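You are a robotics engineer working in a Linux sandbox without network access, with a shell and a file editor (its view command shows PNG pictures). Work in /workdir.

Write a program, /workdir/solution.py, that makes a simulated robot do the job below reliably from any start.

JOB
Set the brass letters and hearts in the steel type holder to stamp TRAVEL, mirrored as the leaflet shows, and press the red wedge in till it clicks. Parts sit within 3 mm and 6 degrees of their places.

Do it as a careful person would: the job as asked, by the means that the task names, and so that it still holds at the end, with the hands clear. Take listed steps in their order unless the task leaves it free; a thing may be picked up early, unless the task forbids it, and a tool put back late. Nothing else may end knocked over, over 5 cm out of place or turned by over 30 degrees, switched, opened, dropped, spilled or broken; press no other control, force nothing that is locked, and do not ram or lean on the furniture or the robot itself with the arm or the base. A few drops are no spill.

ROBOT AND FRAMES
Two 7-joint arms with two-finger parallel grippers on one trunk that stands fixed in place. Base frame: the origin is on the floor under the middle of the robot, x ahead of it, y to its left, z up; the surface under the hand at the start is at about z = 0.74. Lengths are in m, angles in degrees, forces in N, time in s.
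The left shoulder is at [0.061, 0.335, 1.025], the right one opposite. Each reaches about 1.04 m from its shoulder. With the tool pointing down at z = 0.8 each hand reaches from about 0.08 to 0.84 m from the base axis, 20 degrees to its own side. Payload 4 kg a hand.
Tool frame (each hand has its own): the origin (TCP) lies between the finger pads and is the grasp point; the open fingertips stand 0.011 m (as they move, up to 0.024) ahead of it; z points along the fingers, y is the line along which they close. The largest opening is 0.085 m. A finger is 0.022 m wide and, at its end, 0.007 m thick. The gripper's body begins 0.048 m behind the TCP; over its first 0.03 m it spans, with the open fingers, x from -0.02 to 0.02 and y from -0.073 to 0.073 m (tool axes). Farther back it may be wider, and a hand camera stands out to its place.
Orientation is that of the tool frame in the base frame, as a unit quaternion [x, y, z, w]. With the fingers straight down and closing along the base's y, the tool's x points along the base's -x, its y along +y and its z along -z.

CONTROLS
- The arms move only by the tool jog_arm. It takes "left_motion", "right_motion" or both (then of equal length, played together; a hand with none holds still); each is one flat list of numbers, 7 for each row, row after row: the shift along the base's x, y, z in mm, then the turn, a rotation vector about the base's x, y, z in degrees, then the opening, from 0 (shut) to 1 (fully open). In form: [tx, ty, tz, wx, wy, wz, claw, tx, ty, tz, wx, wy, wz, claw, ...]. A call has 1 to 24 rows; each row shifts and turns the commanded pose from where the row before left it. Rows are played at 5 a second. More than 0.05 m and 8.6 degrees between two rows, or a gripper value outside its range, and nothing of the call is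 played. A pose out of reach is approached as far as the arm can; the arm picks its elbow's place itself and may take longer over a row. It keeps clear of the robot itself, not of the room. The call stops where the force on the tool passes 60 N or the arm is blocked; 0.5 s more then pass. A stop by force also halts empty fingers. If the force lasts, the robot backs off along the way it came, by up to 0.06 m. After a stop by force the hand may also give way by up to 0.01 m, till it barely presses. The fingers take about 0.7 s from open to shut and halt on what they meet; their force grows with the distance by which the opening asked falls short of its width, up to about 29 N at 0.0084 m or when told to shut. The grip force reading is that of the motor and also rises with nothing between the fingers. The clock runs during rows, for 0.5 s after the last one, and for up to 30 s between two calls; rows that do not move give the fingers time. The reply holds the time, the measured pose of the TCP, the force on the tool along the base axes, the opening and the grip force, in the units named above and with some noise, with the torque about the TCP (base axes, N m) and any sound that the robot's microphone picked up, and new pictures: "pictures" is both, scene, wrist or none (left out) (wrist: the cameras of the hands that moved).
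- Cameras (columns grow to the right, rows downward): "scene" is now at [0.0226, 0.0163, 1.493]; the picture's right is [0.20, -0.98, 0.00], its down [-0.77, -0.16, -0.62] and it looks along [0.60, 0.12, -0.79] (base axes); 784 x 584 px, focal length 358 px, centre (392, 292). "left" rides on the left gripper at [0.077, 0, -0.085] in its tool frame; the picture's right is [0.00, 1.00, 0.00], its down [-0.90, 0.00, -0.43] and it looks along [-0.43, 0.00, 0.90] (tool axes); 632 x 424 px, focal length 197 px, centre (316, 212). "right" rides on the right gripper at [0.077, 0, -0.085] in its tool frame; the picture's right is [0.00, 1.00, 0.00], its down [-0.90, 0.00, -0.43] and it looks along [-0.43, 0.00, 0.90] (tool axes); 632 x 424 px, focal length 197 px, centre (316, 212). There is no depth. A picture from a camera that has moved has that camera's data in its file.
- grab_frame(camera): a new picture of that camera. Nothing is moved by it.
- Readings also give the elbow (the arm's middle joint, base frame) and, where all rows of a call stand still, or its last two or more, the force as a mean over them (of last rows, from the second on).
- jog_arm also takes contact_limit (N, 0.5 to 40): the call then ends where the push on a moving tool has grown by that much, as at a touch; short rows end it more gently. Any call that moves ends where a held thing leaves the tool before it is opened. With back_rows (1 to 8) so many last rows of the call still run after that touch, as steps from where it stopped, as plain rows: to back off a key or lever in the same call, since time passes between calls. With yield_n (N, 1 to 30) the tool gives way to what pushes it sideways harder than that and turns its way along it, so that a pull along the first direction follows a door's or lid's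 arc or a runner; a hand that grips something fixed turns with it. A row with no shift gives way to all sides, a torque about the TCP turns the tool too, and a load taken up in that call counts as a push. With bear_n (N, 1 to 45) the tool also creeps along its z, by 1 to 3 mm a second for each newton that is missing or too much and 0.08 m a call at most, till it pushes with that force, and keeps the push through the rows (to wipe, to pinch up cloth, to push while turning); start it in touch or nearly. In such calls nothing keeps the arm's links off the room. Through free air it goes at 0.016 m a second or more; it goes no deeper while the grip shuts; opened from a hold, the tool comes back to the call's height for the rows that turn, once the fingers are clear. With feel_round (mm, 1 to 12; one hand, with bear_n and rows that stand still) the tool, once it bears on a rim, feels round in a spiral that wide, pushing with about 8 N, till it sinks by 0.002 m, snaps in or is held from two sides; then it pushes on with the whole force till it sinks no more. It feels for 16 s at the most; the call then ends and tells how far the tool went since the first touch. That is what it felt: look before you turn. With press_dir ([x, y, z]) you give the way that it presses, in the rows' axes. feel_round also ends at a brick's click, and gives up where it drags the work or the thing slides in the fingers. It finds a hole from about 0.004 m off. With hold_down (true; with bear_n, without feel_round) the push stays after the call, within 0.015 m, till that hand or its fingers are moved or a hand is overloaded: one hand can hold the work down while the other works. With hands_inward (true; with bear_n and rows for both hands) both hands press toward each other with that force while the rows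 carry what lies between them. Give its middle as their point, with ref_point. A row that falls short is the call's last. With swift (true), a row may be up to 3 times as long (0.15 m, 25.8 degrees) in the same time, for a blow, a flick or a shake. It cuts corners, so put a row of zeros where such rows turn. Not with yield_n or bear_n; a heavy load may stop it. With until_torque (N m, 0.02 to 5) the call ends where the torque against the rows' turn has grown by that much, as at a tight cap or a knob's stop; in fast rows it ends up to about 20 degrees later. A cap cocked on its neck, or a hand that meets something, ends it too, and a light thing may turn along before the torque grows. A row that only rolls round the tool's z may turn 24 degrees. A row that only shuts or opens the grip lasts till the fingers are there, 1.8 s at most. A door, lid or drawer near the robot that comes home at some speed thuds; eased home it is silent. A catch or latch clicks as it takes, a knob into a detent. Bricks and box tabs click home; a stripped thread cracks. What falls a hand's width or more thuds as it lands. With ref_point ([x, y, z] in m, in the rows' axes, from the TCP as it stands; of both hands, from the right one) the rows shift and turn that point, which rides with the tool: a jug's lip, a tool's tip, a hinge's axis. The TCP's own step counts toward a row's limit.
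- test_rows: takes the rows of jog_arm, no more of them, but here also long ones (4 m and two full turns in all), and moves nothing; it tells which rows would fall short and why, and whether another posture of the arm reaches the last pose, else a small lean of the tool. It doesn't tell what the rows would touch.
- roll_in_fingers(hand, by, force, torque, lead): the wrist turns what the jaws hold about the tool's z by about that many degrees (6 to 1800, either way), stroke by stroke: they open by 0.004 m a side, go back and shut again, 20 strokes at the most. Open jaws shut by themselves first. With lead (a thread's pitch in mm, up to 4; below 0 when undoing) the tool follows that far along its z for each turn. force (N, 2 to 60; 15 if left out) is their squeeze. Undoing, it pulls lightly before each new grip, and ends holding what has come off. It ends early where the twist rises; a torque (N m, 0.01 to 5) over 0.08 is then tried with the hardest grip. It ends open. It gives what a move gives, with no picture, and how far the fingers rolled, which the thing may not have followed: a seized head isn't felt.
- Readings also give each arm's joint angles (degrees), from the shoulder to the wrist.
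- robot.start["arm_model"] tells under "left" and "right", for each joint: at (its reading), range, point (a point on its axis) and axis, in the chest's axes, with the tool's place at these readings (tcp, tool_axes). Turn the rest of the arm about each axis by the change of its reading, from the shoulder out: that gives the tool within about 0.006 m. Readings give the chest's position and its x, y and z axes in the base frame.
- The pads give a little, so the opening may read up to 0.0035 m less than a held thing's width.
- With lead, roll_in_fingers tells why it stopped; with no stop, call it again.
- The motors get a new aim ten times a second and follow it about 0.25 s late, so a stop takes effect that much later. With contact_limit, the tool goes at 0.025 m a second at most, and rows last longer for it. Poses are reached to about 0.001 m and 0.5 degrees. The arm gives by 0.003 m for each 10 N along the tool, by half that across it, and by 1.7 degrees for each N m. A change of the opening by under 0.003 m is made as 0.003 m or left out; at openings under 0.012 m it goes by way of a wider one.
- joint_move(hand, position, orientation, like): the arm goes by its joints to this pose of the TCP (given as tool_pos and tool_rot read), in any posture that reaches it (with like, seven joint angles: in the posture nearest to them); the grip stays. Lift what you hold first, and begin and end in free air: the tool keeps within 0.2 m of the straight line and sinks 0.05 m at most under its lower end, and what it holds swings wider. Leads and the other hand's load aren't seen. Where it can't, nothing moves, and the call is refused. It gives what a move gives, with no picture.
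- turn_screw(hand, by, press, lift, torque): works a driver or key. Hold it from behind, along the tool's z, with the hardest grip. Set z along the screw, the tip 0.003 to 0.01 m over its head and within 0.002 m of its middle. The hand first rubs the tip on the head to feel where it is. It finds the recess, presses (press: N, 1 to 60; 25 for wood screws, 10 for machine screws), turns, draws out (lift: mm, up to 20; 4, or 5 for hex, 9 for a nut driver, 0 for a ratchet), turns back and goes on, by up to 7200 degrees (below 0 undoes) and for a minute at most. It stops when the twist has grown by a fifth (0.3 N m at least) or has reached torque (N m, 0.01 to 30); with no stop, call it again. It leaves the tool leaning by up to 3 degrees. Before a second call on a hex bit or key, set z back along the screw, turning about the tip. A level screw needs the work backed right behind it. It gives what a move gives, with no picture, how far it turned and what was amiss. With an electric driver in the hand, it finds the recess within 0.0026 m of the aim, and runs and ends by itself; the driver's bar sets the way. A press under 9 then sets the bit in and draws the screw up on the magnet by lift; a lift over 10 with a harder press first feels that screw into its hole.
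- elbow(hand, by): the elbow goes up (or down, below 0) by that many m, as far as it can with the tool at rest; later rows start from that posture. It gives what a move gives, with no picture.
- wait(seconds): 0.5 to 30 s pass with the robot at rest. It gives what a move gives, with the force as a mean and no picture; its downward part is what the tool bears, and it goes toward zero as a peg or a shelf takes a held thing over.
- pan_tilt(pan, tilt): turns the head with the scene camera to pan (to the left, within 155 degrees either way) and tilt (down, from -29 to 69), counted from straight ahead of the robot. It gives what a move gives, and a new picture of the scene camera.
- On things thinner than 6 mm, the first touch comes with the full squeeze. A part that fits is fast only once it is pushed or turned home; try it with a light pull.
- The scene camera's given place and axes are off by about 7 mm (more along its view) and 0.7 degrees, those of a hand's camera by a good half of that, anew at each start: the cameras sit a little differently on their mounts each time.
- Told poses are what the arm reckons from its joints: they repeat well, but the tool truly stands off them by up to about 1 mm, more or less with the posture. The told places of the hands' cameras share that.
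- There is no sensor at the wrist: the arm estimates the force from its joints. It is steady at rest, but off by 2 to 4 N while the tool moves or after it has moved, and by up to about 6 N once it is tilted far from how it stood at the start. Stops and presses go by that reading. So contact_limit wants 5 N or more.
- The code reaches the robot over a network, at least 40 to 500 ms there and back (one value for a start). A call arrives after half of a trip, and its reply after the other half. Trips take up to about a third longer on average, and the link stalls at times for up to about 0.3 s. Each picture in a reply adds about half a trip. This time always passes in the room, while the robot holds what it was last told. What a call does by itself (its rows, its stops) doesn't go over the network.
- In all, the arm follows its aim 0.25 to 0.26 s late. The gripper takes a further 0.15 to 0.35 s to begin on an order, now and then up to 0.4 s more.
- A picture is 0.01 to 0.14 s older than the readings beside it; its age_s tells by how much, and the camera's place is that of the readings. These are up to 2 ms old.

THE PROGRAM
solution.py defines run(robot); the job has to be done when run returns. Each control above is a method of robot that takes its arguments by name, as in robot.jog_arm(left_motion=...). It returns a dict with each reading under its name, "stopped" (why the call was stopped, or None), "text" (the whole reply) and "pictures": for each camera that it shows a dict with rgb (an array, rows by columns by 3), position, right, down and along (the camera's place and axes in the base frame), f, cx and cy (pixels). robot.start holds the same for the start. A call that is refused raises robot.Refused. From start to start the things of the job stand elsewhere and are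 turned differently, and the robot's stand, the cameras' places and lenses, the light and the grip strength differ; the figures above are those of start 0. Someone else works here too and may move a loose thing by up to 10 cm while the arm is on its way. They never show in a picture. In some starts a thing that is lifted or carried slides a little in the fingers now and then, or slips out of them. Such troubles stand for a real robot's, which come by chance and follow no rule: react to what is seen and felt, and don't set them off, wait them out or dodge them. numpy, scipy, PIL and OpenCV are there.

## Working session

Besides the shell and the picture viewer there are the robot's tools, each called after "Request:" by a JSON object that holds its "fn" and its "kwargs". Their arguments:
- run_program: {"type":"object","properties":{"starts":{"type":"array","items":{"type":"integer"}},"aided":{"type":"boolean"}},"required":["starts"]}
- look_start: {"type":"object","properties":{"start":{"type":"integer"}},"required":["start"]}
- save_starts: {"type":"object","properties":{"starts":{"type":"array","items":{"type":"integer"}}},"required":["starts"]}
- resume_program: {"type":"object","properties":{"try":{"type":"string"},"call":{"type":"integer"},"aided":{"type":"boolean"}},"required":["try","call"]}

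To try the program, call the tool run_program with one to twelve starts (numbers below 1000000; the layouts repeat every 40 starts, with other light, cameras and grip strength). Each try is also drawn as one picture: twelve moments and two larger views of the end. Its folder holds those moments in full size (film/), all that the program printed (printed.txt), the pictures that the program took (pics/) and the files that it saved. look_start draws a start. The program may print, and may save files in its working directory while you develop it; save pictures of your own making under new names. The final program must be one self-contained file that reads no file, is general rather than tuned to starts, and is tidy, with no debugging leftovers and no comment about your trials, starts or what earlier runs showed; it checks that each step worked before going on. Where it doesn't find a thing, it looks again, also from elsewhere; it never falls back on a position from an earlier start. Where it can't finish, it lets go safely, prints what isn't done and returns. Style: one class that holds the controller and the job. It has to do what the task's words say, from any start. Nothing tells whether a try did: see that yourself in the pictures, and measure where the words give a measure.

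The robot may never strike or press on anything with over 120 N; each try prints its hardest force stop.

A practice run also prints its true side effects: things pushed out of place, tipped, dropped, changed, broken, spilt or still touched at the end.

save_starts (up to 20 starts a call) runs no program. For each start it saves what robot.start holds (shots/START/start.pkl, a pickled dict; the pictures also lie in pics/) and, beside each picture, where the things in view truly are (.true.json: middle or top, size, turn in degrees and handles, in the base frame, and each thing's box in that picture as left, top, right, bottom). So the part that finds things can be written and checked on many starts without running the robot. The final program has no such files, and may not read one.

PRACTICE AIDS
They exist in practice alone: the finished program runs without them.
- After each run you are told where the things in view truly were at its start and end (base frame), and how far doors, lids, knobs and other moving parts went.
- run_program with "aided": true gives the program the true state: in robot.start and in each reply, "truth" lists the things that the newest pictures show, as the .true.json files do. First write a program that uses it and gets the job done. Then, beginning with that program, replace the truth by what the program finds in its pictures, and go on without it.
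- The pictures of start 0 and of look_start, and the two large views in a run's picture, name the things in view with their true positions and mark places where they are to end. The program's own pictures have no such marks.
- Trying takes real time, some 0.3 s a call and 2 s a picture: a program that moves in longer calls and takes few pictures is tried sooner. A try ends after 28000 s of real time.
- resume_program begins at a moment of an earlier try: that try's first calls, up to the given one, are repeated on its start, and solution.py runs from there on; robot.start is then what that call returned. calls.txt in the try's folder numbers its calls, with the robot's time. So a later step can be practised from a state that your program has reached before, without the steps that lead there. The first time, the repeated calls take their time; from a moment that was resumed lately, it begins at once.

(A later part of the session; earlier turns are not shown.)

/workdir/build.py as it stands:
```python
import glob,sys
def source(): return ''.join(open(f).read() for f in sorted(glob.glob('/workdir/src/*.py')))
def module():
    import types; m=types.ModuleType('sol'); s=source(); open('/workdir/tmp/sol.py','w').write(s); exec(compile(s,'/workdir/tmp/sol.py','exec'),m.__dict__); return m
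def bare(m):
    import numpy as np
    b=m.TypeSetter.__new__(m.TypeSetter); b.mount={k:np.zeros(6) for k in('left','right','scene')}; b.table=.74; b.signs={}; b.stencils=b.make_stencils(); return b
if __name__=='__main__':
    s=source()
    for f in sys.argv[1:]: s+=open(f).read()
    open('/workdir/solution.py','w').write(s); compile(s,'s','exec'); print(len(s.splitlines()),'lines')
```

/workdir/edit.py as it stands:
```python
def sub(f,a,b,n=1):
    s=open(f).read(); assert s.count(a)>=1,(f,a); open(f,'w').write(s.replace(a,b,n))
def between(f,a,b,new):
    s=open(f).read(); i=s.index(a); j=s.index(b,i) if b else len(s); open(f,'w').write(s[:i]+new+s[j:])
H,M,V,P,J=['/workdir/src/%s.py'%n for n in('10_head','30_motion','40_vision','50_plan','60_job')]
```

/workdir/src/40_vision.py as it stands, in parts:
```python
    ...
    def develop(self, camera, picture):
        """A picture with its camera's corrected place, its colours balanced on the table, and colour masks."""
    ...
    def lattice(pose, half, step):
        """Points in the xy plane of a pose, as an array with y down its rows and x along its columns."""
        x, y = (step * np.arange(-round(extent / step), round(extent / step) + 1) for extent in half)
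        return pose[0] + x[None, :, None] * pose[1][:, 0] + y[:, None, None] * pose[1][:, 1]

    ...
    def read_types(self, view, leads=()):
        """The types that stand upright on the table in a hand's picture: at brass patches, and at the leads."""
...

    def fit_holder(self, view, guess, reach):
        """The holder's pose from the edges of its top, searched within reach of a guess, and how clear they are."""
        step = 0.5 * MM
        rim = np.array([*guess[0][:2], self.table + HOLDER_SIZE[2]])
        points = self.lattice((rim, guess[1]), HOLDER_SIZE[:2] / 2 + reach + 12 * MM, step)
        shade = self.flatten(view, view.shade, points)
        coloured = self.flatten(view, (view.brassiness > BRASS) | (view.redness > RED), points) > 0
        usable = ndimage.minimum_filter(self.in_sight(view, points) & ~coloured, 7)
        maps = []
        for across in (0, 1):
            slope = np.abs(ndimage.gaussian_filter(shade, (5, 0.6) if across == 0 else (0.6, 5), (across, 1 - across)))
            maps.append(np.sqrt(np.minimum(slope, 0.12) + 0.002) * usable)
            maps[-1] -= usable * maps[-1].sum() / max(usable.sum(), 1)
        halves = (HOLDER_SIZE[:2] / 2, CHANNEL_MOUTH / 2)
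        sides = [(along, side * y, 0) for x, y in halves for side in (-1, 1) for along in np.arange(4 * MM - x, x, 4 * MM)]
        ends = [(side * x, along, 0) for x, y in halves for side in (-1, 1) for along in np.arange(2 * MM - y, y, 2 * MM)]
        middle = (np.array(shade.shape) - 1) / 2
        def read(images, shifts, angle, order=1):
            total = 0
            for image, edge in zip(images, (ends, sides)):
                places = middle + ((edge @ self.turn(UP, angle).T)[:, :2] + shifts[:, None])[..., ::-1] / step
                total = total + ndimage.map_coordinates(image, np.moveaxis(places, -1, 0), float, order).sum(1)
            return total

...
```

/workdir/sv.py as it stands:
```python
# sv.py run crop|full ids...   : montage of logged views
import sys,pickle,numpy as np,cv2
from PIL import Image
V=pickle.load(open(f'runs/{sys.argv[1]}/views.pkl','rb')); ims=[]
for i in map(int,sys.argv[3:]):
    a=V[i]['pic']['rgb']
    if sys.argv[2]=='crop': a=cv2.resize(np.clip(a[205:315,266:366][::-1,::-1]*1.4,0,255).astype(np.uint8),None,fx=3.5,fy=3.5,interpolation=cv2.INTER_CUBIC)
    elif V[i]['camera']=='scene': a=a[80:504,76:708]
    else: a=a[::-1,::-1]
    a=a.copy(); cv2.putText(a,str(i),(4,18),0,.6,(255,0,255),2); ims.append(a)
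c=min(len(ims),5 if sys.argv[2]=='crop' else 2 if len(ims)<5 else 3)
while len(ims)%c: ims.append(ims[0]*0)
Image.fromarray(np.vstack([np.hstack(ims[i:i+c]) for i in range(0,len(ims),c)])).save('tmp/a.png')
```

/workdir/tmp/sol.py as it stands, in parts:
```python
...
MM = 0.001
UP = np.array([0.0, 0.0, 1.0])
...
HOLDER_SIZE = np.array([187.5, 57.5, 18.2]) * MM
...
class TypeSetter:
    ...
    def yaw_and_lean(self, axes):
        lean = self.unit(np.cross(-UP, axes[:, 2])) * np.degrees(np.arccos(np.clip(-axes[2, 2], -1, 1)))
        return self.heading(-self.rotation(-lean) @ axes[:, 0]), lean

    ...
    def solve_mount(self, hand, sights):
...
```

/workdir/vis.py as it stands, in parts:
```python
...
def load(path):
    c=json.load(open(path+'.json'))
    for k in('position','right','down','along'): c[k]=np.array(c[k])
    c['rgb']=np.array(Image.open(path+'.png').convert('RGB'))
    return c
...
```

```bash
cd /workdir; sed 's/np.float64//g' runs/014_start43/log.txt | cut -c1-160 | head -40; for s in 2 5; do echo == $s; sed 's/np.float64//g' runs/014_start$s/log.txt | grep -v "  pic" | cut -c1-190; done
```

```text
   6.7   pic 0 scene ['survey', 'find_holder', '<module>']
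  12.9   pic 1 right ['view_holder', 'find_holder']
  12.9   holder q 0.109 moved [-0.  20.1] 4.8 ('err', [1.2, 4.2], (-0.2))
  21.6 table 0.74 0.7399
  24.1   pic 2 right ['look_at', 'calibrate', 'ready']
  33.2   pic 3 right ['look_at', 'calibrate', 'ready']
  37.5   pic 4 right ['look_at', 'calibrate', 'ready']
  41.8   pic 5 right ['look_at', 'calibrate', 'ready']
  41.8 mount right False 7 [0. 0. 0. 0. 0. 0.]
  45.8   pic 6 right ['look_at', 'calibrate', 'ready']
  55.5   pic 7 right ['look_at', 'calibrate', 'ready']
  60.0   pic 8 right ['look_at', 'calibrate', 'ready']
  64.5   pic 9 right ['look_at', 'calibrate', 'ready']
  64.5 mount right False 19 [0. 0. 0. 0. 0. 0.]
  68.6   pic 10 right ['look_at', 'calibrate', 'ready']
  79.8   pic 11 right ['look_at', 'calibrate', 'ready']
  84.1   pic 12 right ['look_at', 'calibrate', 'ready']
  88.7   pic 13 right ['look_at', 'calibrate', 'ready']
  88.7 mount right True 27 [ -2.82 -15.37  17.61  -1.34   0.45   1.09]
  94.6   pic 14 right ['view_holder', 'read_line']
  94.6   holder q 0.087 moved [-8.7  0.2] -0.8 ('err', [-7.5, 4.8], (-0.9))
 100.0   pic 15 scene ['survey', 'find_holder', 'read_line']
 105.6   pic 16 right ['view_holder', 'find_holder', 'read_line']
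 105.6   holder q 0.083 moved [-6.8 -5.7] 4.2 ('err', [-3.8, -0.6], (-0.8))
 109.1   pic 17 right ['view_holder', 'find_holder', 'read_line']
 109.1   holder q 0.026 moved [22.8 -4.4] 5.4 ('err', [-84.7, 2.2], (-9.6))
 117.4   pic 18 scene ['survey', 'find_holder', 'read_line']
 123.2   pic 19 right ['view_holder', 'find_holder', 'read_line']
 123.2   holder q 0.093 moved [-9.7 -2.7] 4.8 ('err', [-2.3, -1.8], (-0.2))
 126.7   pic 20 right ['view_holder', 'find_holder', 'read_line']
 126.7   holder q 0.027 moved [28.5 -7.9] 10.0 ('err', [-75.0, -2.2], (-5.0))
 134.8   pic 21 scene ['survey', 'find_holder', 'read_line']
 140.2   pic 22 right ['view_holder', 'find_holder', 'read_line']
 140.2   holder q 0.094 moved [ 0.1 -5.8] 4.8 ('err', [-4.9, -1.6], (-0.2))
 143.8   pic 23 right ['view_holder', 'find_holder', 'read_line']
 143.8   holder q 0.037 moved [ 25.6 -13. ] 12.8 ('err', [-91.2, -1.3], (-2.2))
 151.8   pic 24 scene ['survey', 'find_holder', 'read_line']
 157.3   pic 25 right ['view_holder', 'find_holder', 'read_line']
 157.3   holder q 0.095 moved [-2.  -5.7] 4.6 ('err', [-2.9, -1.2], (-0.4))
 161.0   pic 26 right ['view_holder', 'find_holder', 'read_line']
== 2
  12.6   holder q 0.149 moved [-11.2  12.6] -0.0 ('err', [-1.7, -3.4], (-0.0))
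  19.8 table 0.74 0.7396
  37.7 mount left True 7 [-2.46 -1.86 -3.13  0.06  0.49  0.23]
  42.6   holder q 0.183 moved [2.1 3.2] -0.0 ('err', [0.4, -0.1], (-0.0))
  50.6 PLAN heart left insert [0.432 0.131 0.752] cost 0.0 yaw -171 lean 0 open 35 match 1.00 ('err', [0.4, -0.9, -0.5], (0.2), 'tilt', 0) cpu 5
  64.6   holder q 0.162 moved [-0.8  0.6] -0.0 ('err', [-0.4, 0.5], (-0.0))
  71.1   down [ 2.3 -0.3  2.8] [-2.8  1.2  6.5] None
  73.5   slid [-0.6 -0.4  2.8] [ 0.  -0.7  2.2] None
  79.7   holder q 0.179 moved [ 0.3 -0.3] -0.1 ('err', [-0.1, 0.2], (-0.1))
  79.7 LINE 1 heart(0.1,0.5,-0)
  82.2 PLAN L left insert [0.459 0.01  0.752] cost 0.0 yaw 176 lean 0 open 35 match 0.99 ('err', [-0.4, -0.9, -0.5], (-0.5), 'tilt', 0) cpu 6
  98.2   holder q 0.169 moved [ 1.2 -0.3] -0.0 ('err', [1.1, -0.1], (-0.1))
 103.7   down [2.4 0.1 0.1] [-0.3  0.   1.6] None
 106.0   slid [-0.3  0.1  0. ] [ 0.2 -0.6  1.5] None
 112.2   holder q 0.176 moved [-1.3  0.3] -0.0 ('err', [-0.1, 0.2], (-0.1))
 112.2 LINE 2 heart(0.2,0.6,-0) L(1.6,0.4,-1)
 141.9 mount right True 8 [-4.41 -0.97  2.18 -0.14 -0.13 -0.11]
 147.8 PLAN E right goal [ 0.602 -0.279  0.752] cost 8.3 yaw -125 lean 12 open 30 match 0.98 ('err', [1.1, -0.2, -0.5], (-0.9), 'tilt', 0) cpu 10
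 178.0 PLAN E right insert [0.421 0.001 0.752] cost 0.0 yaw 90 lean 0 open 35 match 0.98 ('err', [0.8, -0.4, -0.5], (-0.2), 'tilt', 0) cpu 11
 193.9   holder q 0.151 moved [-0.7  0.8] 0.1 ('err', [-0.9, 1.0], (-0.0))
 201.1   down [2.6 0.1 0.2] [-2.1 -0.8  1.4] None
 203.4   slid [0.5 0.  0.3] [-1.9 -3.4  0.6] None
 209.5   holder q 0.175 moved [2.  0.1] -0.3 ('err', [1.1, 1.2], (-0.3))
 209.5 LINE 0 heart(-2.6,0.2,-0) L(-2.2,-0.0,0) E(-2.0,0.0,-1)
 213.7 PLAN heart right insert [0.562 0.101 0.76 ] cost 1.3 yaw -90 lean 0 open 35 match 0.98 ('err', [1.7, -0.4, -0.5], (-0.5), 'tilt', 0) cpu 12
 225.5   holder q 0.149 moved [-2.2  0.1] 0.2 ('err', [-1.0, 1.1], (-0.1))
 229.2   down [ 2.4  0.  20.8] [ 0.6  0.1 -1.6] STOP
 230.5 !! ASIDE
 240.6   holder q 0.181 moved [0.6 0.3] -0.4 ('err', [-0.5, 1.7], (-0.5))
 240.6 LINE 0 E(34.8,-0.2,-1)
 247.1 PLAN heart right insert [0.461 0.04  0.752] cost 0.0 yaw -91 lean 0 open 35 match 0.98 ('err', [1.0, -0.2, -0.5], (-0.6), 'tilt', 0) cpu 14
 259.1   holder q 0.150 moved [-0.2 -0. ] -0.3 ('err', [-0.7, 1.9], (-0.8))
 264.6   down [ 2.4 -0.5  0.5] [-3.3 -1.1  0.4] None
 266.9   slid [-0.1 -0.7  1.3] [-2.8 -2.4  0.9] None
 273.1   holder q 0.179 moved [0.3 0.2] 0.2 ('err', [-0.4, 1.1], (-0.6))
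 273.1 LINE 2 heart(-1.0,-0.0,0) L(-0.5,-0.2,1) E(2.6,-0.3,-1)
 277.3 PLAN E right insert [0.562 0.065 0.76 ] cost 1.3 yaw -92 lean 0 open 35 match 0.97 ('err', [0.5, -0.5, -0.5], (-0.6), 'tilt', 0) cpu 15
 290.5   holder q 0.145 moved [-0.3 -0.4] 0.7 ('err', [-0.7, 0.2], (0.1))
 297.8   down [ 2.7  0.2 -0.1] [-0.1 -1.9  0.8] None
 300.1   slid [ 0.4  0.3 -0.2] [ 0.1 -4.  -0.3] None
 306.5   holder q 0.174 moved [0.3 0.6] -0.7 ('err', [-0.4, 1.2], (-0.6))
 306.5 LINE 3 heart(-1.1,0.0,0) L(-0.7,-0.3,1) E(-0.5,-0.0,0)
 318.0 PLAN V left insert [0.505 0.277 0.752] cost 0.0 yaw -111 lean 0 open 35 match 0.99 ('err', [0.4, -0.4, -0.5], (-0.3), 'tilt', 0) cpu 16
 325.8   !! play left False stopped in row 4 (left hand): the held thing left the tool; the commanded pose is now the measured one  [-0.1  0.1 -0.3] [33.8, 42.1, 41.1, 105.8, -37.4, 46.4, -4
 325.8 !! LOST V [0.505 0.275 0.805]
 328.5 !! TAKE FAILED None 0.0308
 332.0 PLAN V left insert [0.506 0.277 0.752] cost 0.0 yaw -112 lean 0 open 35 match 0.99 ('err', [0.7, -0.7, -0.5], (-0.6), 'tilt', 0) cpu 17
 341.9   !! play left False stopped in row 7 (left hand): the held thing left the tool; the commanded pose is now the measured one  [-25.  115.8  -9.2] [49.0, 47.2, 45.9, 89.6, -37.6, 59.9, 
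 341.9 !! ASIDE
 341.9 !! LOST V [0.537 0.129 0.836]
 347.7   holder q 0.176 moved [-0.2 -1.2] 0.4 ('err', [-0.5, -0.2], (-0.2))
 347.7 LINE 3 heart(0.6,0.3,0) L(0.7,0.0,0) E(0.6,0.2,0)
 351.4 PLAN V left goal [0.515 0.192 0.752] cost 7.2 yaw 148 lean 0 open 33 match 0.99 ('err', [0.1, -0.8, -0.5], (0.1), 'tilt', 0) cpu 18
 366.8   !! play left False stopped in row 11 (left hand): the held thing left the tool; the commanded pose is now the measured one  [-0.4  0.2 -0.1] [50.2, 44.1, 22.9, 96.4, -22.8, 44.3, -1
 366.8 !! LOST V [0.459 0.04  0.788]
 375.3 PLAN V left insert [0.459 0.039 0.752] cost 0.0 yaw -90 lean 0 open 35 match 0.98 ('err', [-0.3, -1.1, -0.5], (-0.1), 'tilt', 0) cpu 19
 388.2   holder q 0.153 moved [0.3 0.1] -0.1 ('err', [-0.2, -0.1], (-0.3))
 395.5   down [ 3.6 -0.2 -0.1] [-1.7  1.4  4.7] None
 398.0   slid [-0.  -0.2  0. ] [-1.4 -3.   1. ] None
 404.3   holder q 0.181 moved [-0.7 -0.3] 0.0 ('err', [-1.0, -0.3], (-0.3))
 404.3 LINE 4 heart(0.9,0.4,-0) L(0.9,0.2,-0) E(0.8,0.3,-0) V(0.6,0.3,0)
 409.2 PLAN A left insert [ 0.491 -0.045  0.752] cost 0.0 yaw 71 lean 0 open 35 match 0.99 ('err', [-0.2, -0.7, -0.5], (0.1), 'tilt', 0) cpu 20
 417.8   !! play left False stopped in row 6 (left hand): the held thing left the tool; the commanded pose is now the measured one  [-56.2  20.4  -0.3] [42.5, 48.7, 4.7, 73.6, -4.4, 57.9, 35
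 417.8 !! ASIDE
 417.8 !! LOST A [ 0.504 -0.046  0.825]
 423.6   holder q 0.169 moved [1.2 0. ] 0.2 ('err', [0.2, -0.4], (-0.1))
 423.6 LINE 4 heart(0.1,0.8,1) L(0.1,0.4,-1) E(-0.1,0.6,-1) V(-0.3,0.4,-0)
 427.8 PLAN A left insert [ 0.499 -0.047  0.752] cost 0.0 yaw 93 lean 0 open 35 match 0.98 ('err', [0.5, -0.7, -0.5], (-0.2), 'tilt', 0) cpu 21
 445.6   holder q 0.162 moved [-0.9  0.2] -0.0 ('err', [-0.7, -0.1], (-0.1))
 453.3   down [ 2.8 -0.3  0. ] [-0.6  1.1  1. ] None
 455.7   slid [-0.5 -0.2  0.1] [-1.2 -1.4  0.1] None
 461.9   holder q 0.172 moved [ 0.1 -0.3] -0.0 ('err', [-0.6, -0.4], (-0.1))
 461.9 LINE 5 heart(0.8,0.7,-0) L(0.8,0.4,-0) E(0.7,0.6,-1) V(0.4,0.4,-0) A(0.3,0.4,0)
 465.1 PLAN R left insert [0.582 0.279 0.752] cost 0.0 yaw -171 lean 0 open 35 match 0.99 ('err', [-0.1, -1.0, -0.5], (0.3), 'tilt', 0) cpu 22
 481.8   holder q 0.196 moved [ 0.3 -0.1] 0.0 ('err', [-0.3, -0.5], (-0.1))
 486.1   down [ 2.7 -0.2  1.7] [-1.2  1.5  3.8] None
 488.5   slid [-0.1 -0.2  1.8] [-2.2 -1.3  2.1] None
 494.7   holder q 0.161 moved [-0.1  0.1] 0.1 ('err', [-0.5, -0.5], (0.0))
 494.7 LINE 6 heart(0.8,0.9,0) L(0.7,0.7,-1) E(0.7,0.7,-1) V(0.4,0.5,-0) A(0.2,0.4,-0) R(0.3,0.1,-0)
 497.7 PLAN T left insert [0.638 0.043 0.752] cost 0.8 yaw 145 lean 6 open 35 match 0.99 ('err', [-0.2, -1.1, -0.5], (-0.1), 'tilt', 0) cpu 23
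 513.2   holder q 0.171 moved [0.3 0.1] -0.5 ('err', [-0.1, -0.1], (-0.5))
 519.9   down [ 3.   0.2 -0.2] [0.5 0.9 0.8] None
 522.2   slid [-0.5 -0.4 -0.2] [0.3 0.3 0.1] None
 528.4   holder q 0.160 moved [0.5 0. ] 0.5 ('err', [0.4, -0.4], (-0.0))
 528.4 LINE 7 heart(0.0,1.0,1) L(0.0,0.7,-1) E(-0.1,0.8,-1) V(-0.4,0.5,-0) A(-0.5,0.5,0) R(-0.5,0.2,0) T(-0.4,-0.2,-0)
 532.0 PLAN heart left insert [ 0.482 -0.167  0.752] cost 0.0 yaw -137 lean 0 open 35 match 0.99 ('err', [0.1, -1.1, -0.5], (0.5), 'tilt', 0) cpu 25
 547.1   holder q 0.171 moved [-0.9 -0.2] -0.1 ('err', [-0.5, -0.5], (-0.1))
 554.4   down [ 3.7 -0.1  0.1] [0.  0.8 0.2] None
 556.9   slid [-0.5 -0.2  0.5] [-0.2 -1.8 -1.1] None
 562.9   holder q 0.157 moved [1.4 0.1] -0.7 ('err', [0.9, 0.1], (-0.8))
 562.9 LINE 8 heart(-0.4,-0.1,1) L(-0.5,-0.3,-0) E(-0.6,0.0,-0) V(-0.8,0.0,0) A(-0.9,0.3,1) R(-1.0,0.3,0) T(-1.0,0.0,0) heart(-0.9,0.6,0)
 565.9   wedge 1 [-0.96 -0.28  0.  ] -0.26 [1.  0.3 0. ] -0.27 False
 568.5   wedge 2 [-0.96 -0.28  0.  ] -0.54 [1.  0.3 0. ] -0.54 False
 571.6   wedge 3 [-0.96 -0.28 -0.01] -0.3 [ 1.   0.3 -0.1] -0.52 True
 576.8 PLAN wedge left goal [0.485 0.207 0.747] cost 2.7 yaw 17 lean 35 open 35 match -0.22 ('err', [0.4, -0.7, -1.2], (-20.1), 'tilt', 90) cpu 28
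 597.8   !! play left False None  [ 139.3 -489.3 -163.7] [44.0, 72.6, 68.9, 87.7, -88.9, 117.3, -175.2] 0.022
== 5
  11.1   holder q 0.095 moved [ 8.6 -1.8] 4.9 ('err', [3.9, -2.4], (-0.1))
  16.2   holder q 0.024 moved [-21.2 -15.8] -2.1 ('err', [-127.0, 60.0], (-127.1))
  26.8   holder q 0.096 moved [0.7 1.8] 4.8 ('err', [-3.6, -2.1], (-0.2))
  31.6   holder q 0.025 moved [-21.  -19.1] -1.1 ('err', [-125.8, 58.2], (-126.1))
  42.8   holder q 0.106 moved [ 4.9 -9.3] 0.7 ('err', [-3.6, -1.7], (0.7))
  51.1 table 0.74 0.7394
  71.0 mount right True 10 [-2.17  4.91 -6.99 -0.25  0.29  0.14]
  75.7   holder q 0.159 moved [4.1 2.2] -0.6 ('err', [0.4, 0.9], (0.1))
  79.8 PLAN heart right insert [ 0.489 -0.029  0.752] cost 0.0 yaw -87 lean 0 open 35 match 0.98 ('err', [1.4, -1.0, -0.5], (-0.6), 'tilt', 0) cpu 13
  94.5   holder q 0.137 moved [-0.6 -0.3] 0.3 ('err', [-0.2, 0.3], (0.4))
 102.1   down [2.4 0.2 0. ] [ 1.  -1.4 -0.4] None
 104.5   slid [-0.  -0.2  0.1] [ 1.3 -2.7  0.5] None
 110.8   holder q 0.173 moved [0.4 0.4] -0.4 ('err', [0.2, 1.0], (0.0))
 110.8 LINE 1 heart(-1.0,-0.3,-0)
 119.5 PLAN L right insert [ 0.634 -0.232  0.752] cost 0.0 yaw 109 lean 0 open 35 match 0.99 ('err', [0.3, -0.2, -0.5], (-0.4), 'tilt', 0) cpu 14
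 137.8   holder q 0.144 moved [-1.   0.1] -0.1 ('err', [-0.8, 1.2], (-0.1))
 145.4   down [ 3.1 -0.4  0.4] [ 0.2 -2.5  3. ] None
 147.8   slid [-0.1 -0.6  0.4] [-1.4 -5.1  1.5] None
 154.1   holder q 0.183 moved [ 0.8 -0.4] 0.1 ('err', [-0.1, 0.8], (0.0))
 154.1 LINE 2 heart(-0.7,-0.1,-0) L(-0.4,0.1,-0)
 176.1 mount left True 7 [-1.58  1.55 -3.65 -0.03  0.31  0.16]
 195.4 PLAN E right insert [ 0.419 -0.283  0.752] cost 0.0 yaw -4 lean 0 open 35 match 0.95 ('err', [1.2, -0.4, -0.5], (-0.4), 'tilt', 0) cpu 17
 211.6   holder q 0.120 moved [-0.3  0.1] 0.2 ('err', [-0.4, 0.7], (0.3))
 219.0   down [ 3.1 -0.3  0.2] [-0.8 -0.9 -0.6] None
 221.4   slid [-0.   0.1  0.2] [-2.3 -3.7 -0.7] None
 227.6   holder q 0.148 moved [ 0.3 -0.6] 0.0 ('err', [-0.1, 0.1], (0.3))
 227.6 LINE 3 heart(-0.7,0.8,-1) L(-0.5,1.0,-1) E(-0.5,0.9,-0)
 236.3 PLAN V right insert [0.462 0.074 0.752] cost 0.0 yaw 111 lean 0 open 35 match 0.99 ('err', [1.1, -0.2, -0.5], (0.2), 'tilt', 0) cpu 18
 254.6   holder q 0.111 moved [-0.7 -0.3] -0.5 ('err', [-0.8, 0.1], (-0.2))
 261.9   down [3.4 0.5 0. ] [ 0.2 -0.6  0.8] None
 264.5   slid [-0.2  0.5 -0.1] [-1.5 -4.1  0.4] None
 270.8   holder q 0.181 moved [0.7 0.9] 0.4 ('err', [-0.0, 0.7], (0.2))
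 270.8 LINE 4 heart(-0.8,0.3,-0) L(-0.6,0.5,-1) E(-0.4,0.4,-1) V(-0.5,0.1,-1)
 279.5 PLAN A left insert [0.478 0.239 0.752] cost 0.0 yaw 63 lean 0 open 35 match 0.98 ('err', [0.1, -0.6, -0.5], (-0.2), 'tilt', 0) cpu 20
 295.4   holder q 0.157 moved [ 0.2 -1.5] 0.2 ('err', [0.2, -1.0], (0.4))
 303.1   down [3.2 0.9 0. ] [-2.  -2.   3.4] None
 305.7   slid [-1.2  0.7  0.1] [-1.7 -2.6  1.8] None
 312.2   holder q 0.184 moved [-0.2  1. ] -0.3 ('err', [-0.0, 0.3], (0.0))
 312.2 LINE 5 heart(-0.7,-0.1,-0) L(-0.6,0.1,-0) E(-0.5,0.1,-0) V(-0.5,-0.3,-0) A(-0.2,-0.6,1)
 316.9 PLAN R left insert [0.622 0.071 0.752] cost 0.0 yaw 65 lean 0 open 35 match 0.98 ('err', [0.1, 0.0, -0.5], (0.1), 'tilt', 0) cpu 21
 336.8   holder q 0.154 moved [ 0.2 -0.7] 0.3 ('err', [0.2, -0.6], (0.3))
 344.4   down [3.2 0.4 0. ] [-0.6  0.4  3.1] None
 346.8   slid [-0.7  0.2  0. ] [-1.8 -0.6  2.4] None
 353.3   holder q 0.175 moved [-0.1  0.3] -0.3 ('err', [0.1, -0.1], (-0.0))
 353.3 LINE 6 heart(-1.0,0.1,1) L(-0.8,0.3,-1) E(-0.7,0.3,-1) V(-0.7,0.0,-0) A(-0.4,-0.2,1) R(0.5,-0.3,1)
 355.8 PLAN T left insert [ 0.649 -0.003  0.752] cost 0.0 yaw -161 lean 0 open 35 match 0.97 ('err', [-0.6, -0.6, -0.5], (0.9), 'tilt', 0) cpu 22
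 371.7   holder q 0.152 moved [ 0.2 -0.6] 0.2 ('err', [0.2, -0.8], (0.2))
 379.1   down [2.9 0.2 0.4] [1.1 0.7 3.7] None
 381.5   slid [-0.2  0.1  0. ] [ 1.5 -1.1  3. ] None
 387.8   holder q 0.181 moved [-0.3  0.7] -0.1 ('err', [-0.0, 0.0], (0.1))
 387.8 LINE 7 heart(-0.9,-0.1,1) L(-0.8,0.2,-1) E(-0.7,0.1,-1) V(-0.7,-0.2,-0) A(-0.5,-0.5,1) R(-0.3,-0.6,1) T(-0.1,-0.6,0)
 391.4 PLAN heart left insert [ 0.504 -0.157  0.752] cost 0.0 yaw 127 lean 0 open 35 match 0.98 ('err', [-0.9, -0.4, -0.5], (0.1), 'tilt', 0) cpu 23
 409.1   holder q 0.149 moved [-0.1 -0.7] -0.1 ('err', [-0.1, -0.7], (0.0))
 413.6   down [ 3.1  0.5 -0.3] [-1.5  1.3  3.1] None
 416.0   slid [-0.2  0.2  0. ] [0.  0.4 1.5] None
 422.2   holder q 0.171 moved [0.1 0.6] 0.2 ('err', [-0.0, -0.2], (0.2))
 422.2 LINE 8 heart(-1.2,0.2,1) L(-1.0,0.4,-1) E(-0.9,0.3,-1) V(-0.8,-0.0,-0) A(-0.6,-0.4,0) R(-0.5,-0.5,0) T(-0.2,-0.6,0) heart(0.2,-0.5,-0)
 433.1   wedge 1 [-0.23 -0.97  0.  ] -0.35 [0.2 1.  0. ] -0.37 False
 436.4   wedge 2 [0.23 0.97 0.  ] -0.5 [-0.2 -1.   0. ] -0.55 False
 439.3   wedge 3 [0.23 0.97 0.03] -0.4 [-0.2 -1.  -0.1] -0.52 False
 443.8   wedge 4 [0.23 0.97 0.01] -0.44 [-0.2 -1.  -0.1] -0.57 False
 443.8   wedge 4 [0.23 0.97 0.01] -0.44 [-0.2 -1.  -0.1] -0.57 True
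 448.3 PLAN wedge right goal [ 0.678 -0.173  0.749] cost 7.1 yaw -104 lean 0 open 35 match -0.48 ('err', [0.7, -0.3, 1.0], (-149.3), 'tilt', 90) cpu 28
 469.8   wedge 1 [0.02 1.   0.  ] -0.3 [-0. -1.  0.] -0.33 False
 472.2   wedge 2 [-0.  1.  0.] -0.49 [-0. -1.  0.] -0.51 False
 476.8   wedge 3 [0.01 1.   0.  ] -0.58 [ 1. -0.  0.] -0.68 False
 479.0   wedge 4 [0.01 1.   0.  ] -0.56 [ 1. -0.  0.] -0.69 False
 482.1   wedge 5 [0.01 1.   0.01] -0.4 [-0.  -1.  -0.1] -0.64 True
 488.2 PLAN wedge right goal [ 0.461 -0.001  0.749] cost 0.5 yaw -91 lean 35 open 35 match -0.36 ('err', [0.8, 0.1, 0.9], (128.2), 'tilt', 90) cpu 31
 507.3   wedge 1 [ 0. -0. -1.] -0.38 [0. 0. 1.] -0.43 False
 509.9   wedge 2 [0. 0. 1.] -0.57 [1. 0. 0.] -0.83 False
 512.9   wedge 3 [0.01 0.01 1.  ] -0.42 [-0.  0. -1.] -0.78 True
 516.7 PLAN wedge right insert [0.461 0.002 0.752] cost 0.5 yaw -92 lean 0 open 35 match -0.33 ('err', [0.9, -0.2, 1.6], (178.9), 'tilt', 0) cpu 33
 533.9   holder q 0.187 moved [0.2 1. ] -0.2 ('err', [0.2, 0.9], (0.0))
 542.1   down [ 0.9 -0.7  2.6] [ 0.  -0.6  0.1] STOP
 548.4   holder q 0.173 moved [-0.3 -0. ] 0.2 ('err', [-0.1, 0.8], (0.2))
 548.4 LINE 8 heart(-1.1,0.4,-0) L(-0.9,0.6,-0) E(-0.7,0.5,-1) V(-0.7,0.2,-0) A(-0.5,-0.3,0) R(-0.4,-0.3,1) T(-0.1,-0.5,-0) heart(0.3,-0.4,-1)
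 559.4   press [ -0.8   0.2 -10.9] [ 0.17 -1.98  4.43] False
 560.6   press [ -0.8   0.3 -10.9] [-0.98 -2.56  8.18] False
 561.8   press [ -0.9   0.3 -11. ] [-2.11 -3.14 11.56] False
 563.0   press [ -0.9   0.5 -11.1] [-3.7  -3.93 16.6 ] False
 564.1   press [ -0.9   0.5 -11.2] [-3.34 -3.97 19.65] False
 565.3   !! play right True None heard: snap [-0.4 -0.2 13.6] [30.1, 48.2, 8.9, 82.3, -8.8, 50.0, -108.1] 0.0
 565.3   press [ -0.6  -0.3 -12.2] [-6.37 -5.15 23.23] True
 570.4   holder q 0.172 moved [0.3 0. ] -0.2 ('err', [0.2, 0.9], (0.1))
 570.4 LINE 8 heart(-1.0,0.1,0) L(-0.7,0.4,-1) E(-0.6,0.3,-1) V(-0.6,0.1,-0) A(-0.4,-0.2,1) R(-0.2,-0.3,0) T(0.1,-0.4,-0) heart(0.4,-0.2,-0)
```

```bash
cd /workdir; tail -22 runs/014_start2/calls.txt | cut -c1-260; tail -8 runs/014_start2/log.txt | cut -c1-250; grep -n "test_rows" -r *.py | head
```

```text
352 554.4 s jog_arm
353 555.2 s jog_arm
354 556.9 s jog_arm
355 558.1 s jog_arm
356 559.2 s jog_arm
357 562.9 s jog_arm
358 563.0 s grab_frame
359 565.9 s jog_arm
360 566.0 s grab_frame
361 568.5 s jog_arm
362 568.6 s grab_frame
363 571.6 s jog_arm
364 571.6 s grab_frame
365 576.8 s jog_arm
366 576.9 s grab_frame
367 580.5 s jog_arm
368 582.2 s jog_arm
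369 584.0 s jog_arm
370 585.3 s jog_arm
371 590.7 s jog_arm
372 596.8 s jog_arm
373 597.8 s jog_arm
 565.9   wedge 1 [-0.96 -0.28  0.  ] -0.26 [1.  0.3 0. ] -0.27 False
 568.5   pic 61 left ['look_at', 'examine', 'find']
 568.5   wedge 2 [-0.96 -0.28  0.  ] -0.54 [1.  0.3 0. ] -0.54 False
 571.6   pic 62 left ['look_at', 'examine', 'find']
 571.6   wedge 3 [-0.96 -0.28 -0.01] -0.3 [ 1.   0.3 -0.1] -0.52 True
 576.8   pic 63 left ['look_at', 'confirm']
 576.8 PLAN wedge left goal [0.485 0.207 0.747] cost 2.7 yaw 17 lean 35 open 35 match -0.22 ('err', [0.4, -0.7, -1.2], np.float64(-20.1), 'tilt', 90) cpu 28
 597.8   !! play left False None  [ 139.3 -489.3 -163.7] [44.0, 72.6, 68.9, 87.7, -88.9, 117.3, -175.2] 0.022
```

View /workdir/runs/014_start5/film.png

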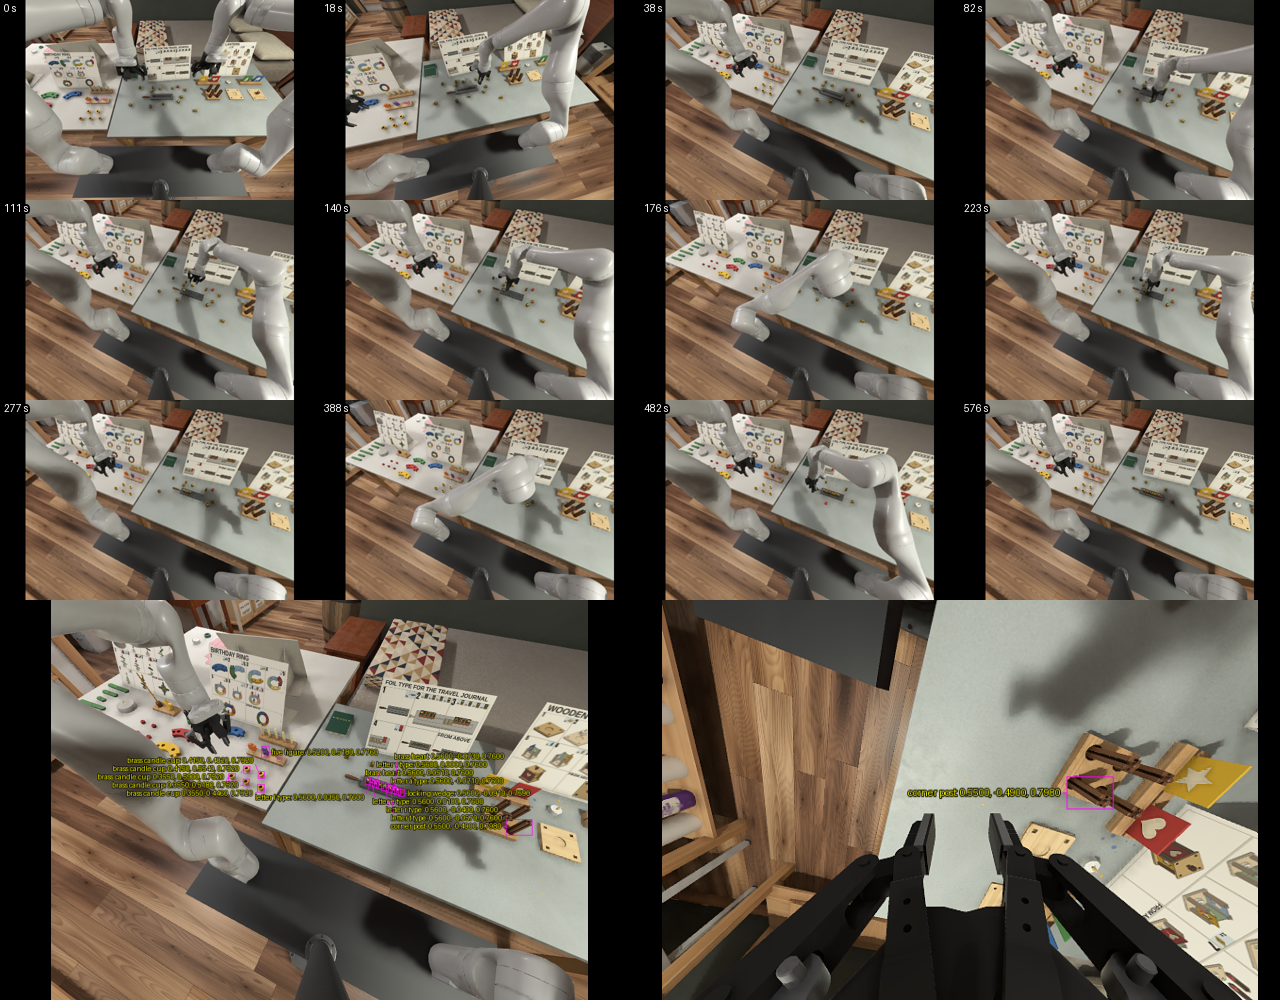

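```bash
cd /workdir; cat > t14.py <<'EOF'
import build,pickle,numpy as np,sys
m=build.module(); b=build.bare(m); b.parts=[]; b.holder=None
V=pickle.load(open(f'runs/{sys.argv[1]}/views.pkl','rb')); ids=list(map(int,sys.argv[2:]))
sights=[]
for i in ids:
    k=V[i]; v=b.develop(k['camera'],k['pic']); R=b.read_types(v,[p[1] for p in k['parts']])
    print(i,v.position.round(3),round(b.yaw_and_lean(k['pose'][1])[0]),k['pic'].get('age_s'),[(p.kind,p.centre[:2].round(4).tolist(),round(p.match,2)) for p in R]); sights+=[(v,p) for p in R]
ls=m.least_squares
def spy(*a,**k):
    f=ls(*a,**k); print(f.x[:6].round(2),f.fun[:-6].round(1)); return f
m.least_squares=spy
print(b.solve_mount(k['camera'],sights))
EOF
python t14.py 014_start43 2 3 4 5;python t14.py 014_start43 6 7 8 9;python t14.py 014_start43 10 11 12 13; python t14.py 013_start43 2 3 4 5 2>&1 | tail -1; python t14.py 014_start2 2 3 4 5; grep calibrate runs/014_start2/log.txt
```

```text
2 [ 0.482 -0.141  0.905] -15 0.129 [('K', [0.561, -0.1945], np.float64(0.93)), ('T', [0.4959, -0.3229], np.float64(0.92)), ('E', [0.4605, -0.1411], np.float64(0.89))]
3 [ 0.46  -0.141  0.906] 105 0.129 [('E', [0.4607, -0.1384], np.float64(0.92))]
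4 [ 0.46  -0.139  0.975] -165 0.128 [('T', [0.4948, -0.3183], np.float64(0.96)), ('E', [0.4602, -0.141], np.float64(0.96))]
5 [ 0.461 -0.142  0.905] -75 0.103 [('E', [0.462, -0.1419], np.float64(0.89)), ('F', [0.668, -0.1205], np.float64(0.89))]
[-0.51 -5.95  6.53 -0.36  0.06  0.1 ] [ 0.  -0.  -0.1 -0.   0.1  0.1  0.   0.1  0.1  0.   0.1 -0.2 -0.1 -0.
 -0.   0. ]
True
6 [ 0.575 -0.19   0.905] -15 0.104 [('heart', [0.6135, -0.2349], np.float64(0.98)), ('K', [0.5561, -0.1907], np.float64(0.94)), ('F', [0.662, -0.1163], np.float64(0.93))]
7 [ 0.557 -0.19   0.905] 90 0.118 [('heart', [0.6127, -0.2331], np.float64(0.97)), ('K', [0.5552, -0.189], np.float64(0.96)), ('E', [0.455, -0.1359], np.float64(0.91))]
8 [ 0.555 -0.189  0.976] 180 0.12 [('heart', [0.6108, -0.2343], np.float64(0.98)), ('K', [0.5545, -0.191], np.float64(0.97)), ('E', [0.4563, -0.139], np.float64(0.97)), ('T', [0.4909, -0.3163], np.float64(0.91))]
9 [ 0.556 -0.191  0.906] -90 0.105 [('heart', [0.6133, -0.2361], np.float64(0.95)), ('K', [0.5561, -0.1923], np.float64(0.93))]
[-0.41 -5.56  6.5  -0.29 -0.02  0.1 ] [ 0.  -0.1 -0.   0.   0.   0.   0.   0.  -0.   0.  -0.   0.   0.  -0.
  0.   0.   0.  -0.   0.  -0.  -0.   0.1  0.  -0.1]
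True
10 [ 0.675 -0.119  0.905] -30 0.114 [('F', [0.6548, -0.122], np.float64(0.93))]
11 [ 0.656 -0.121  0.906] 75 0.129 [('F', [0.6557, -0.1187], np.float64(0.95))]
12 [ 0.656 -0.119  0.976] 165 0.12 [('heart', [0.6065, -0.2369], np.float64(0.98)), ('F', [0.6541, -0.1206], np.float64(0.97)), ('K', [0.5504, -0.1937], np.float64(0.95)), ('R', [0.6202, 0.0589], np.float64(0.95)), ('P', [0.6661, 0.0671], np.float64(0.92))]
13 [ 0.654 -0.121  0.906] -105 0.132 [('F', [0.6555, -0.1223], np.float64(0.94))]
[-0.07 -5.31  5.66 -0.29 -0.14  0.12] [-0. -0. -0.  0. -0. -0.  0. -0. -0. -0. -0. -0. -0. -0. -0.  0.]
False
KeyError: 'parts'
2 [0.433 0.139 0.905] 180 0.047 [('heart', [0.4293, 0.1302], np.float64(0.99)), ('L', [0.4547, 0.0126], np.float64(0.95))]
3 [0.429 0.13  0.904] -90 0.019 [('heart', [0.4334, 0.1281], np.float64(0.99))]
4 [0.434 0.127 0.974] -30 0.036 [('heart', [0.4354, 0.13], np.float64(0.99)), ('V', [0.5071, 0.2725], np.float64(0.97)), ('L', [0.4613, 0.0101], np.float64(0.93))]
5 [0.435 0.129 0.904] 60 0.049 [('heart', [0.4331, 0.1345], np.float64(0.99))]
[-2.46 -1.86 -3.12  0.06  0.49  0.23] [-0.  -0.1  0.   0.  -0.   0.  -0.  -0.   0.   0.  -0.  -0.   0.   0. ]
True
  22.2   pic 2 left ['look_at', 'calibrate', 'ready']
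  26.0   pic 3 left ['look_at', 'calibrate', 'ready']
  29.0   pic 4 left ['look_at', 'calibrate', 'ready']
  37.7   pic 5 left ['look_at', 'calibrate', 'ready']
 126.2   pic 17 right ['look_at', 'calibrate', 'ready', 'examine']
 129.6   pic 18 right ['look_at', 'calibrate', 'ready', 'examine']
 138.2   pic 19 right ['look_at', 'calibrate', 'ready', 'examine']
 141.9   pic 20 right ['look_at', 'calibrate', 'ready', 'examine']
```

```bash
cd /workdir; python - <<'EOF'
from edit import *
between(V,'        def read(images, shifts','    # ---------------------------------------------------------------- the scene','''        def read(images, shifts, angle, order=1):
            places = (middle + ((edge @ self.turn(UP, angle).T)[:, :2] + shifts[:, None])[..., ::-1] / step
                      for edge in (ends, sides))
            return np.array([ndimage.map_coordinates(image, np.moveaxis(place, -1, 0), float, order).sum(1)
                             for image, place in zip(images, places)])

        shifts = self.lattice((np.zeros(3), np.eye(3)), (reach, reach), MM).reshape(-1, 3)[:, :2]
        angles = np.arange(-round(reach / (3 * MM)), round(reach / (3 * MM)) + 1)
        scores = np.array([read(maps, shifts, angle, 0).sum(0) for angle in angles])
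        turn, shift = np.unravel_index(scores.argmax(), scores.shape)
        start = np.array([*shifts[shift] / MM, angles[turn]])
        best = minimize(lambda change: -read(maps, change[None, :2] * MM, change[2]).sum(), start, method="Nelder-Mead",
                        options={"initial_simplex": start + np.vstack([np.zeros(3), 0.5 * np.eye(3)]),
                                 "xatol": 0.02, "fatol": 0.01}).x
        clarity, seen = (read(images, best[None, :2] * MM, best[2])[:, 0] for images in (maps, [1.0 * usable] * 2))
        origin = np.array([*rim[:2], self.table]) + guess[1][:, :2] @ best[:2] * MM
        self.both = clarity / np.maximum(seen, (20, 50))
        return (origin, self.turn(UP, best[2]) @ guess[1]), (clarity / np.maximum(seen, (20, 50))).min()

''')
EOF
cat > t15.py <<'EOF'
import build,pickle,numpy as np,sys,re
m=build.module(); b=build.bare(m); b.parts=[]; rng=np.random.default_rng(0)
for r in sys.argv[1:]:
    V=pickle.load(open(f'runs/{r}/views.pkl','rb')); log=open(f'runs/{r}/log.txt').read()
    for i,what in re.findall(r"pic (\d+) \w+ \['(insert|view_holder)'",log):
        k=V[int(i)]
        if not k['mount'].any() or k['holder'] is None: continue
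        b.mount[k['camera']]=k['mount']; v=b.develop(k['camera'],k['pic']); reach=.007 if what=='insert' else .01
        p,q=b.fit_holder(v,k['holder'],reach); t=b.both; F=[]
        for d in(-.06,-.04,-.028,-.018,.018,.028,.04,.06):
            p2,q2=b.fit_holder(v,(p[0]+d*p[1][:,0],p[1]),reach); F.append((q2,b.both.sum(),d))
        print(r,i,what[:4],t.round(2),'false',np.round(max(F),3).tolist())
EOF
python t15.py 014_start2 014_start5
```

```text
014_start2 6 view [0.15 0.2 ] false [0.083, 0.26, -0.018]
014_start2 10 inse [0.19 0.15] false [0.106, 0.255, 0.018]
014_start2 11 view [0.14 0.2 ] false [0.085, 0.258, -0.018]
014_start2 13 inse [0.18 0.17] false [0.129, 0.282, -0.018]
014_start2 14 view [0.13 0.2 ] false [0.078, 0.251, -0.018]
014_start2 25 inse [0.16 0.15] false [0.095, 0.245, 0.018]
014_start2 26 view [0.11 0.2 ] false [0.065, 0.242, -0.018]
014_start2 28 inse [0.18 0.14] false [0.104, 0.22, -0.04]
014_start2 29 view [0.13 0.21] false [0.08, 0.225, 0.06]
014_start2 32 inse [0.16 0.15] false [0.092, 0.238, 0.018]
014_start2 33 view [0.12 0.21] false [0.084, 0.235, 0.06]
014_start2 35 inse [0.14 0.15] false [0.076, 0.205, -0.018]
014_start2 36 view [0.11 0.2 ] false [0.07, 0.249, -0.018]
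014_start2 40 view [0.13 0.2 ] false [0.071, 0.235, -0.018]
014_start2 44 inse [0.18 0.15] false [0.091, 0.236, 0.018]
014_start2 45 view [0.14 0.2 ] false [0.077, 0.248, -0.018]
014_start2 47 view [0.15 0.18] false [0.048, 0.213, -0.018]
014_start2 49 inse [0.21 0.15] false [0.125, 0.253, 0.018]
014_start2 50 view [0.14 0.19] false [0.042, 0.186, -0.028]
014_start2 52 inse [0.26 0.17] false [0.111, 0.268, 0.018]
014_start2 53 view [0.15 0.17] false [0.052, 0.2, -0.018]
014_start2 55 inse [0.21 0.16] false [0.11, 0.246, 0.018]
014_start2 56 view [0.14 0.17] false [0.058, 0.212, -0.018]
014_start2 58 inse [0.22 0.15] false [0.129, 0.268, 0.018]
014_start2 59 view [0.15 0.16] false [0.074, 0.219, -0.018]
014_start5 12 view [0.17 0.16] false [0.077, 0.221, 0.018]
014_start5 14 inse [0.1  0.15] false [0.111, 0.333, -0.04]
014_start5 15 view [0.16 0.18] false [0.08, 0.24, -0.018]
014_start5 17 inse [0.14 0.15] false [0.069, 0.218, 0.018]
014_start5 18 view [0.16 0.19] false [0.083, 0.249, -0.018]
014_start5 28 inse [0.15 0.11] false [0.081, 0.178, -0.04]
014_start5 29 view [0.15 0.15] false [0.072, 0.202, -0.018]
014_start5 31 inse [0.15 0.1 ] false [0.071, 0.175, -0.04]
014_start5 32 view [0.16 0.19] false [0.084, 0.258, -0.018]
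014_start5 34 inse [0.19 0.14] false [0.13, 0.263, 0.018]
014_start5 35 view [0.19 0.18] false [0.09, 0.256, -0.018]
014_start5 37 inse [0.19 0.14] false [0.122, 0.252, 0.018]
014_start5 38 view [0.18 0.17] false [0.086, 0.246, -0.018]
014_start5 40 inse [0.19 0.14] false [0.119, 0.25, 0.018]
014_start5 41 view [0.19 0.17] false [0.086, 0.242, -0.018]
014_start5 43 inse [0.19 0.13] false [0.117, 0.249, 0.018]
014_start5 44 view [0.19 0.16] false [0.107, 0.251, -0.018]
014_start5 60 inse [0.24 0.16] false [0.104, 0.246, -0.028]
014_start5 61 view [0.15 0.18] false [0.066, 0.168, 0.06]
014_start5 62 view [0.16 0.18] false [0.067, 0.171, 0.06]
```

```bash
cd /workdir; python - <<'EOF'
from edit import *
between(V,'    def fit_holder','        shade = self.flatten','''    def fit_holder(self, view, guess, reach):
        """The holder's pose from the edges of its top, and how clear they are.

        The search goes within reach of a guess, and far along the channel, as the long edges fit at any such shift.
        """
        step, span = 0.5 * MM, np.array([105 * MM, reach])
        rim = np.array([*guess[0][:2], self.table + HOLDER_SIZE[2]])
        points = self.lattice((rim, guess[1]), HOLDER_SIZE[:2] / 2 + span + 12 * MM, step)
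''')
sub(V,'''(reach, reach), MM).reshape(-1, 3)[:, :2]
''','''span, MM).reshape(-1, 3)[:, :2]
''')
sub(V,'''        turn, shift = np.unravel_index(scores.argmax(), scores.shape)
''','''        scores *= np.where(np.abs(shifts[:, 0]) < reach, 1.0, 0.92)
        turn, shift = np.unravel_index(scores.argmax(), scores.shape)
''')
EOF
cat > t15.py <<'EOF'
import build,pickle,numpy as np,sys,re,time
m=build.module(); b=build.bare(m); b.parts=[]; rng=np.random.default_rng(0)
for r in sys.argv[1:]:
    V=pickle.load(open(f'runs/{r}/views.pkl','rb')); log=open(f'runs/{r}/log.txt').read()
    for i,what in re.findall(r"pic (\d+) \w+ \['(insert|view_holder)'",log):
        k=V[int(i)]
        if not k['mount'].any() or k['holder'] is None: continue
        b.mount[k['camera']]=k['mount']; v=b.develop(k['camera'],k['pic']); reach=.007 if what=='insert' else .01
        t0=time.time(); p,q=b.fit_holder(v,k['holder'],reach); dt=time.time()-t0; t=b.both; F=[]
        for d in(-.06,-.028,-.018,.018,.028,.06):
            p2,q2=b.fit_holder(v,(p[0]+d*p[1][:,0],p[1]),reach); e=np.linalg.norm(p2[0]-p[0])
            if e>.002: F.append((d,round(e*1e3),round(q2,2)))
        print(r,i,what[:4],t.round(2),round(np.linalg.norm(p[0]-k['holder'][0])*1e3,1),'%.1fs'%dt,np.array(F).tolist())
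EOF
python t15.py 014_start2 014_start5
```

```text
014_start2 6 view [0.15 0.21] 3.9 0.5s []
014_start2 10 inse [0.19 0.16] 1.0 0.2s []
014_start2 11 view [0.14 0.21] 0.4 0.4s []
014_start2 13 inse [0.18 0.17] 1.3 0.2s [[-0.018, 15.0, 0.13]]
014_start2 14 view [0.13 0.21] 1.3 0.4s []
014_start2 25 inse [0.16 0.15] 1.1 0.2s [[-0.018, 15.0, 0.08]]
014_start2 26 view [0.11 0.21] 2.0 0.5s []
014_start2 28 inse [0.18 0.14] 2.2 0.2s []
014_start2 29 view [0.13 0.22] 0.7 0.4s []
014_start2 32 inse [0.16 0.15] 0.2 0.3s []
014_start2 33 view [0.12 0.22] 0.4 0.6s []
014_start2 35 inse [0.15 0.15] 0.5 0.3s []
014_start2 36 view [0.11 0.21] 0.7 0.5s []
014_start2 40 view [0.13 0.2 ] 1.2 0.6s []
014_start2 44 inse [0.18 0.15] 0.3 0.2s [[-0.018, 15.0, 0.09]]
014_start2 45 view [0.14 0.21] 0.8 0.4s []
014_start2 47 view [0.15 0.19] 1.2 0.4s []
014_start2 49 inse [0.21 0.15] 0.9 0.2s []
014_start2 50 view [0.14 0.2 ] 0.3 0.5s []
014_start2 52 inse [0.26 0.18] 0.3 0.2s []
014_start2 53 view [0.15 0.18] 0.1 0.6s []
014_start2 55 inse [0.21 0.16] 0.4 0.3s []
014_start2 56 view [0.14 0.18] 0.5 0.4s []
014_start2 58 inse [0.22 0.15] 0.9 0.3s []
014_start2 59 view [0.16 0.17] 1.4 0.6s []
014_start5 12 view [0.17 0.17] 4.6 0.5s []
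014_start5 14 inse [0.1  0.15] 0.7 0.2s [[-0.06, 48.0, 0.11], [-0.028, 48.0, 0.11], [-0.018, 16.0, 0.05], [0.018, 48.0, 0.11], [0.028, 48.0, 0.11]]
014_start5 15 view [0.16 0.2 ] 0.5 0.4s []
014_start5 17 inse [0.14 0.15] 1.0 0.2s [[-0.018, 15.0, 0.07]]
014_start5 18 view [0.17 0.21] 0.8 0.5s []
014_start5 28 inse [0.15 0.11] 0.3 0.3s []
014_start5 29 view [0.16 0.16] 0.7 0.5s []
014_start5 31 inse [0.15 0.1 ] 0.8 0.3s []
014_start5 32 view [0.16 0.21] 1.1 0.4s []
014_start5 34 inse [0.19 0.14] 1.5 0.2s []
014_start5 35 view [0.2  0.19] 1.0 0.5s []
014_start5 37 inse [0.19 0.14] 0.7 0.2s []
014_start5 38 view [0.19 0.18] 0.3 0.4s []
014_start5 40 inse [0.19 0.14] 0.6 0.2s []
014_start5 41 view [0.2  0.19] 0.8 0.4s []
014_start5 43 inse [0.19 0.13] 0.7 0.3s []
014_start5 44 view [0.19 0.16] 0.3 0.4s []
014_start5 60 inse [0.24 0.16] 1.0 0.2s []
014_start5 61 view [0.16 0.2 ] 0.3 0.4s []
014_start5 62 view [0.16 0.2 ] 0.3 0.4s []
```

```bash
cd /workdir; python sv.py 014_start5 full 14 31 60 62
```

```text
(no output)
```

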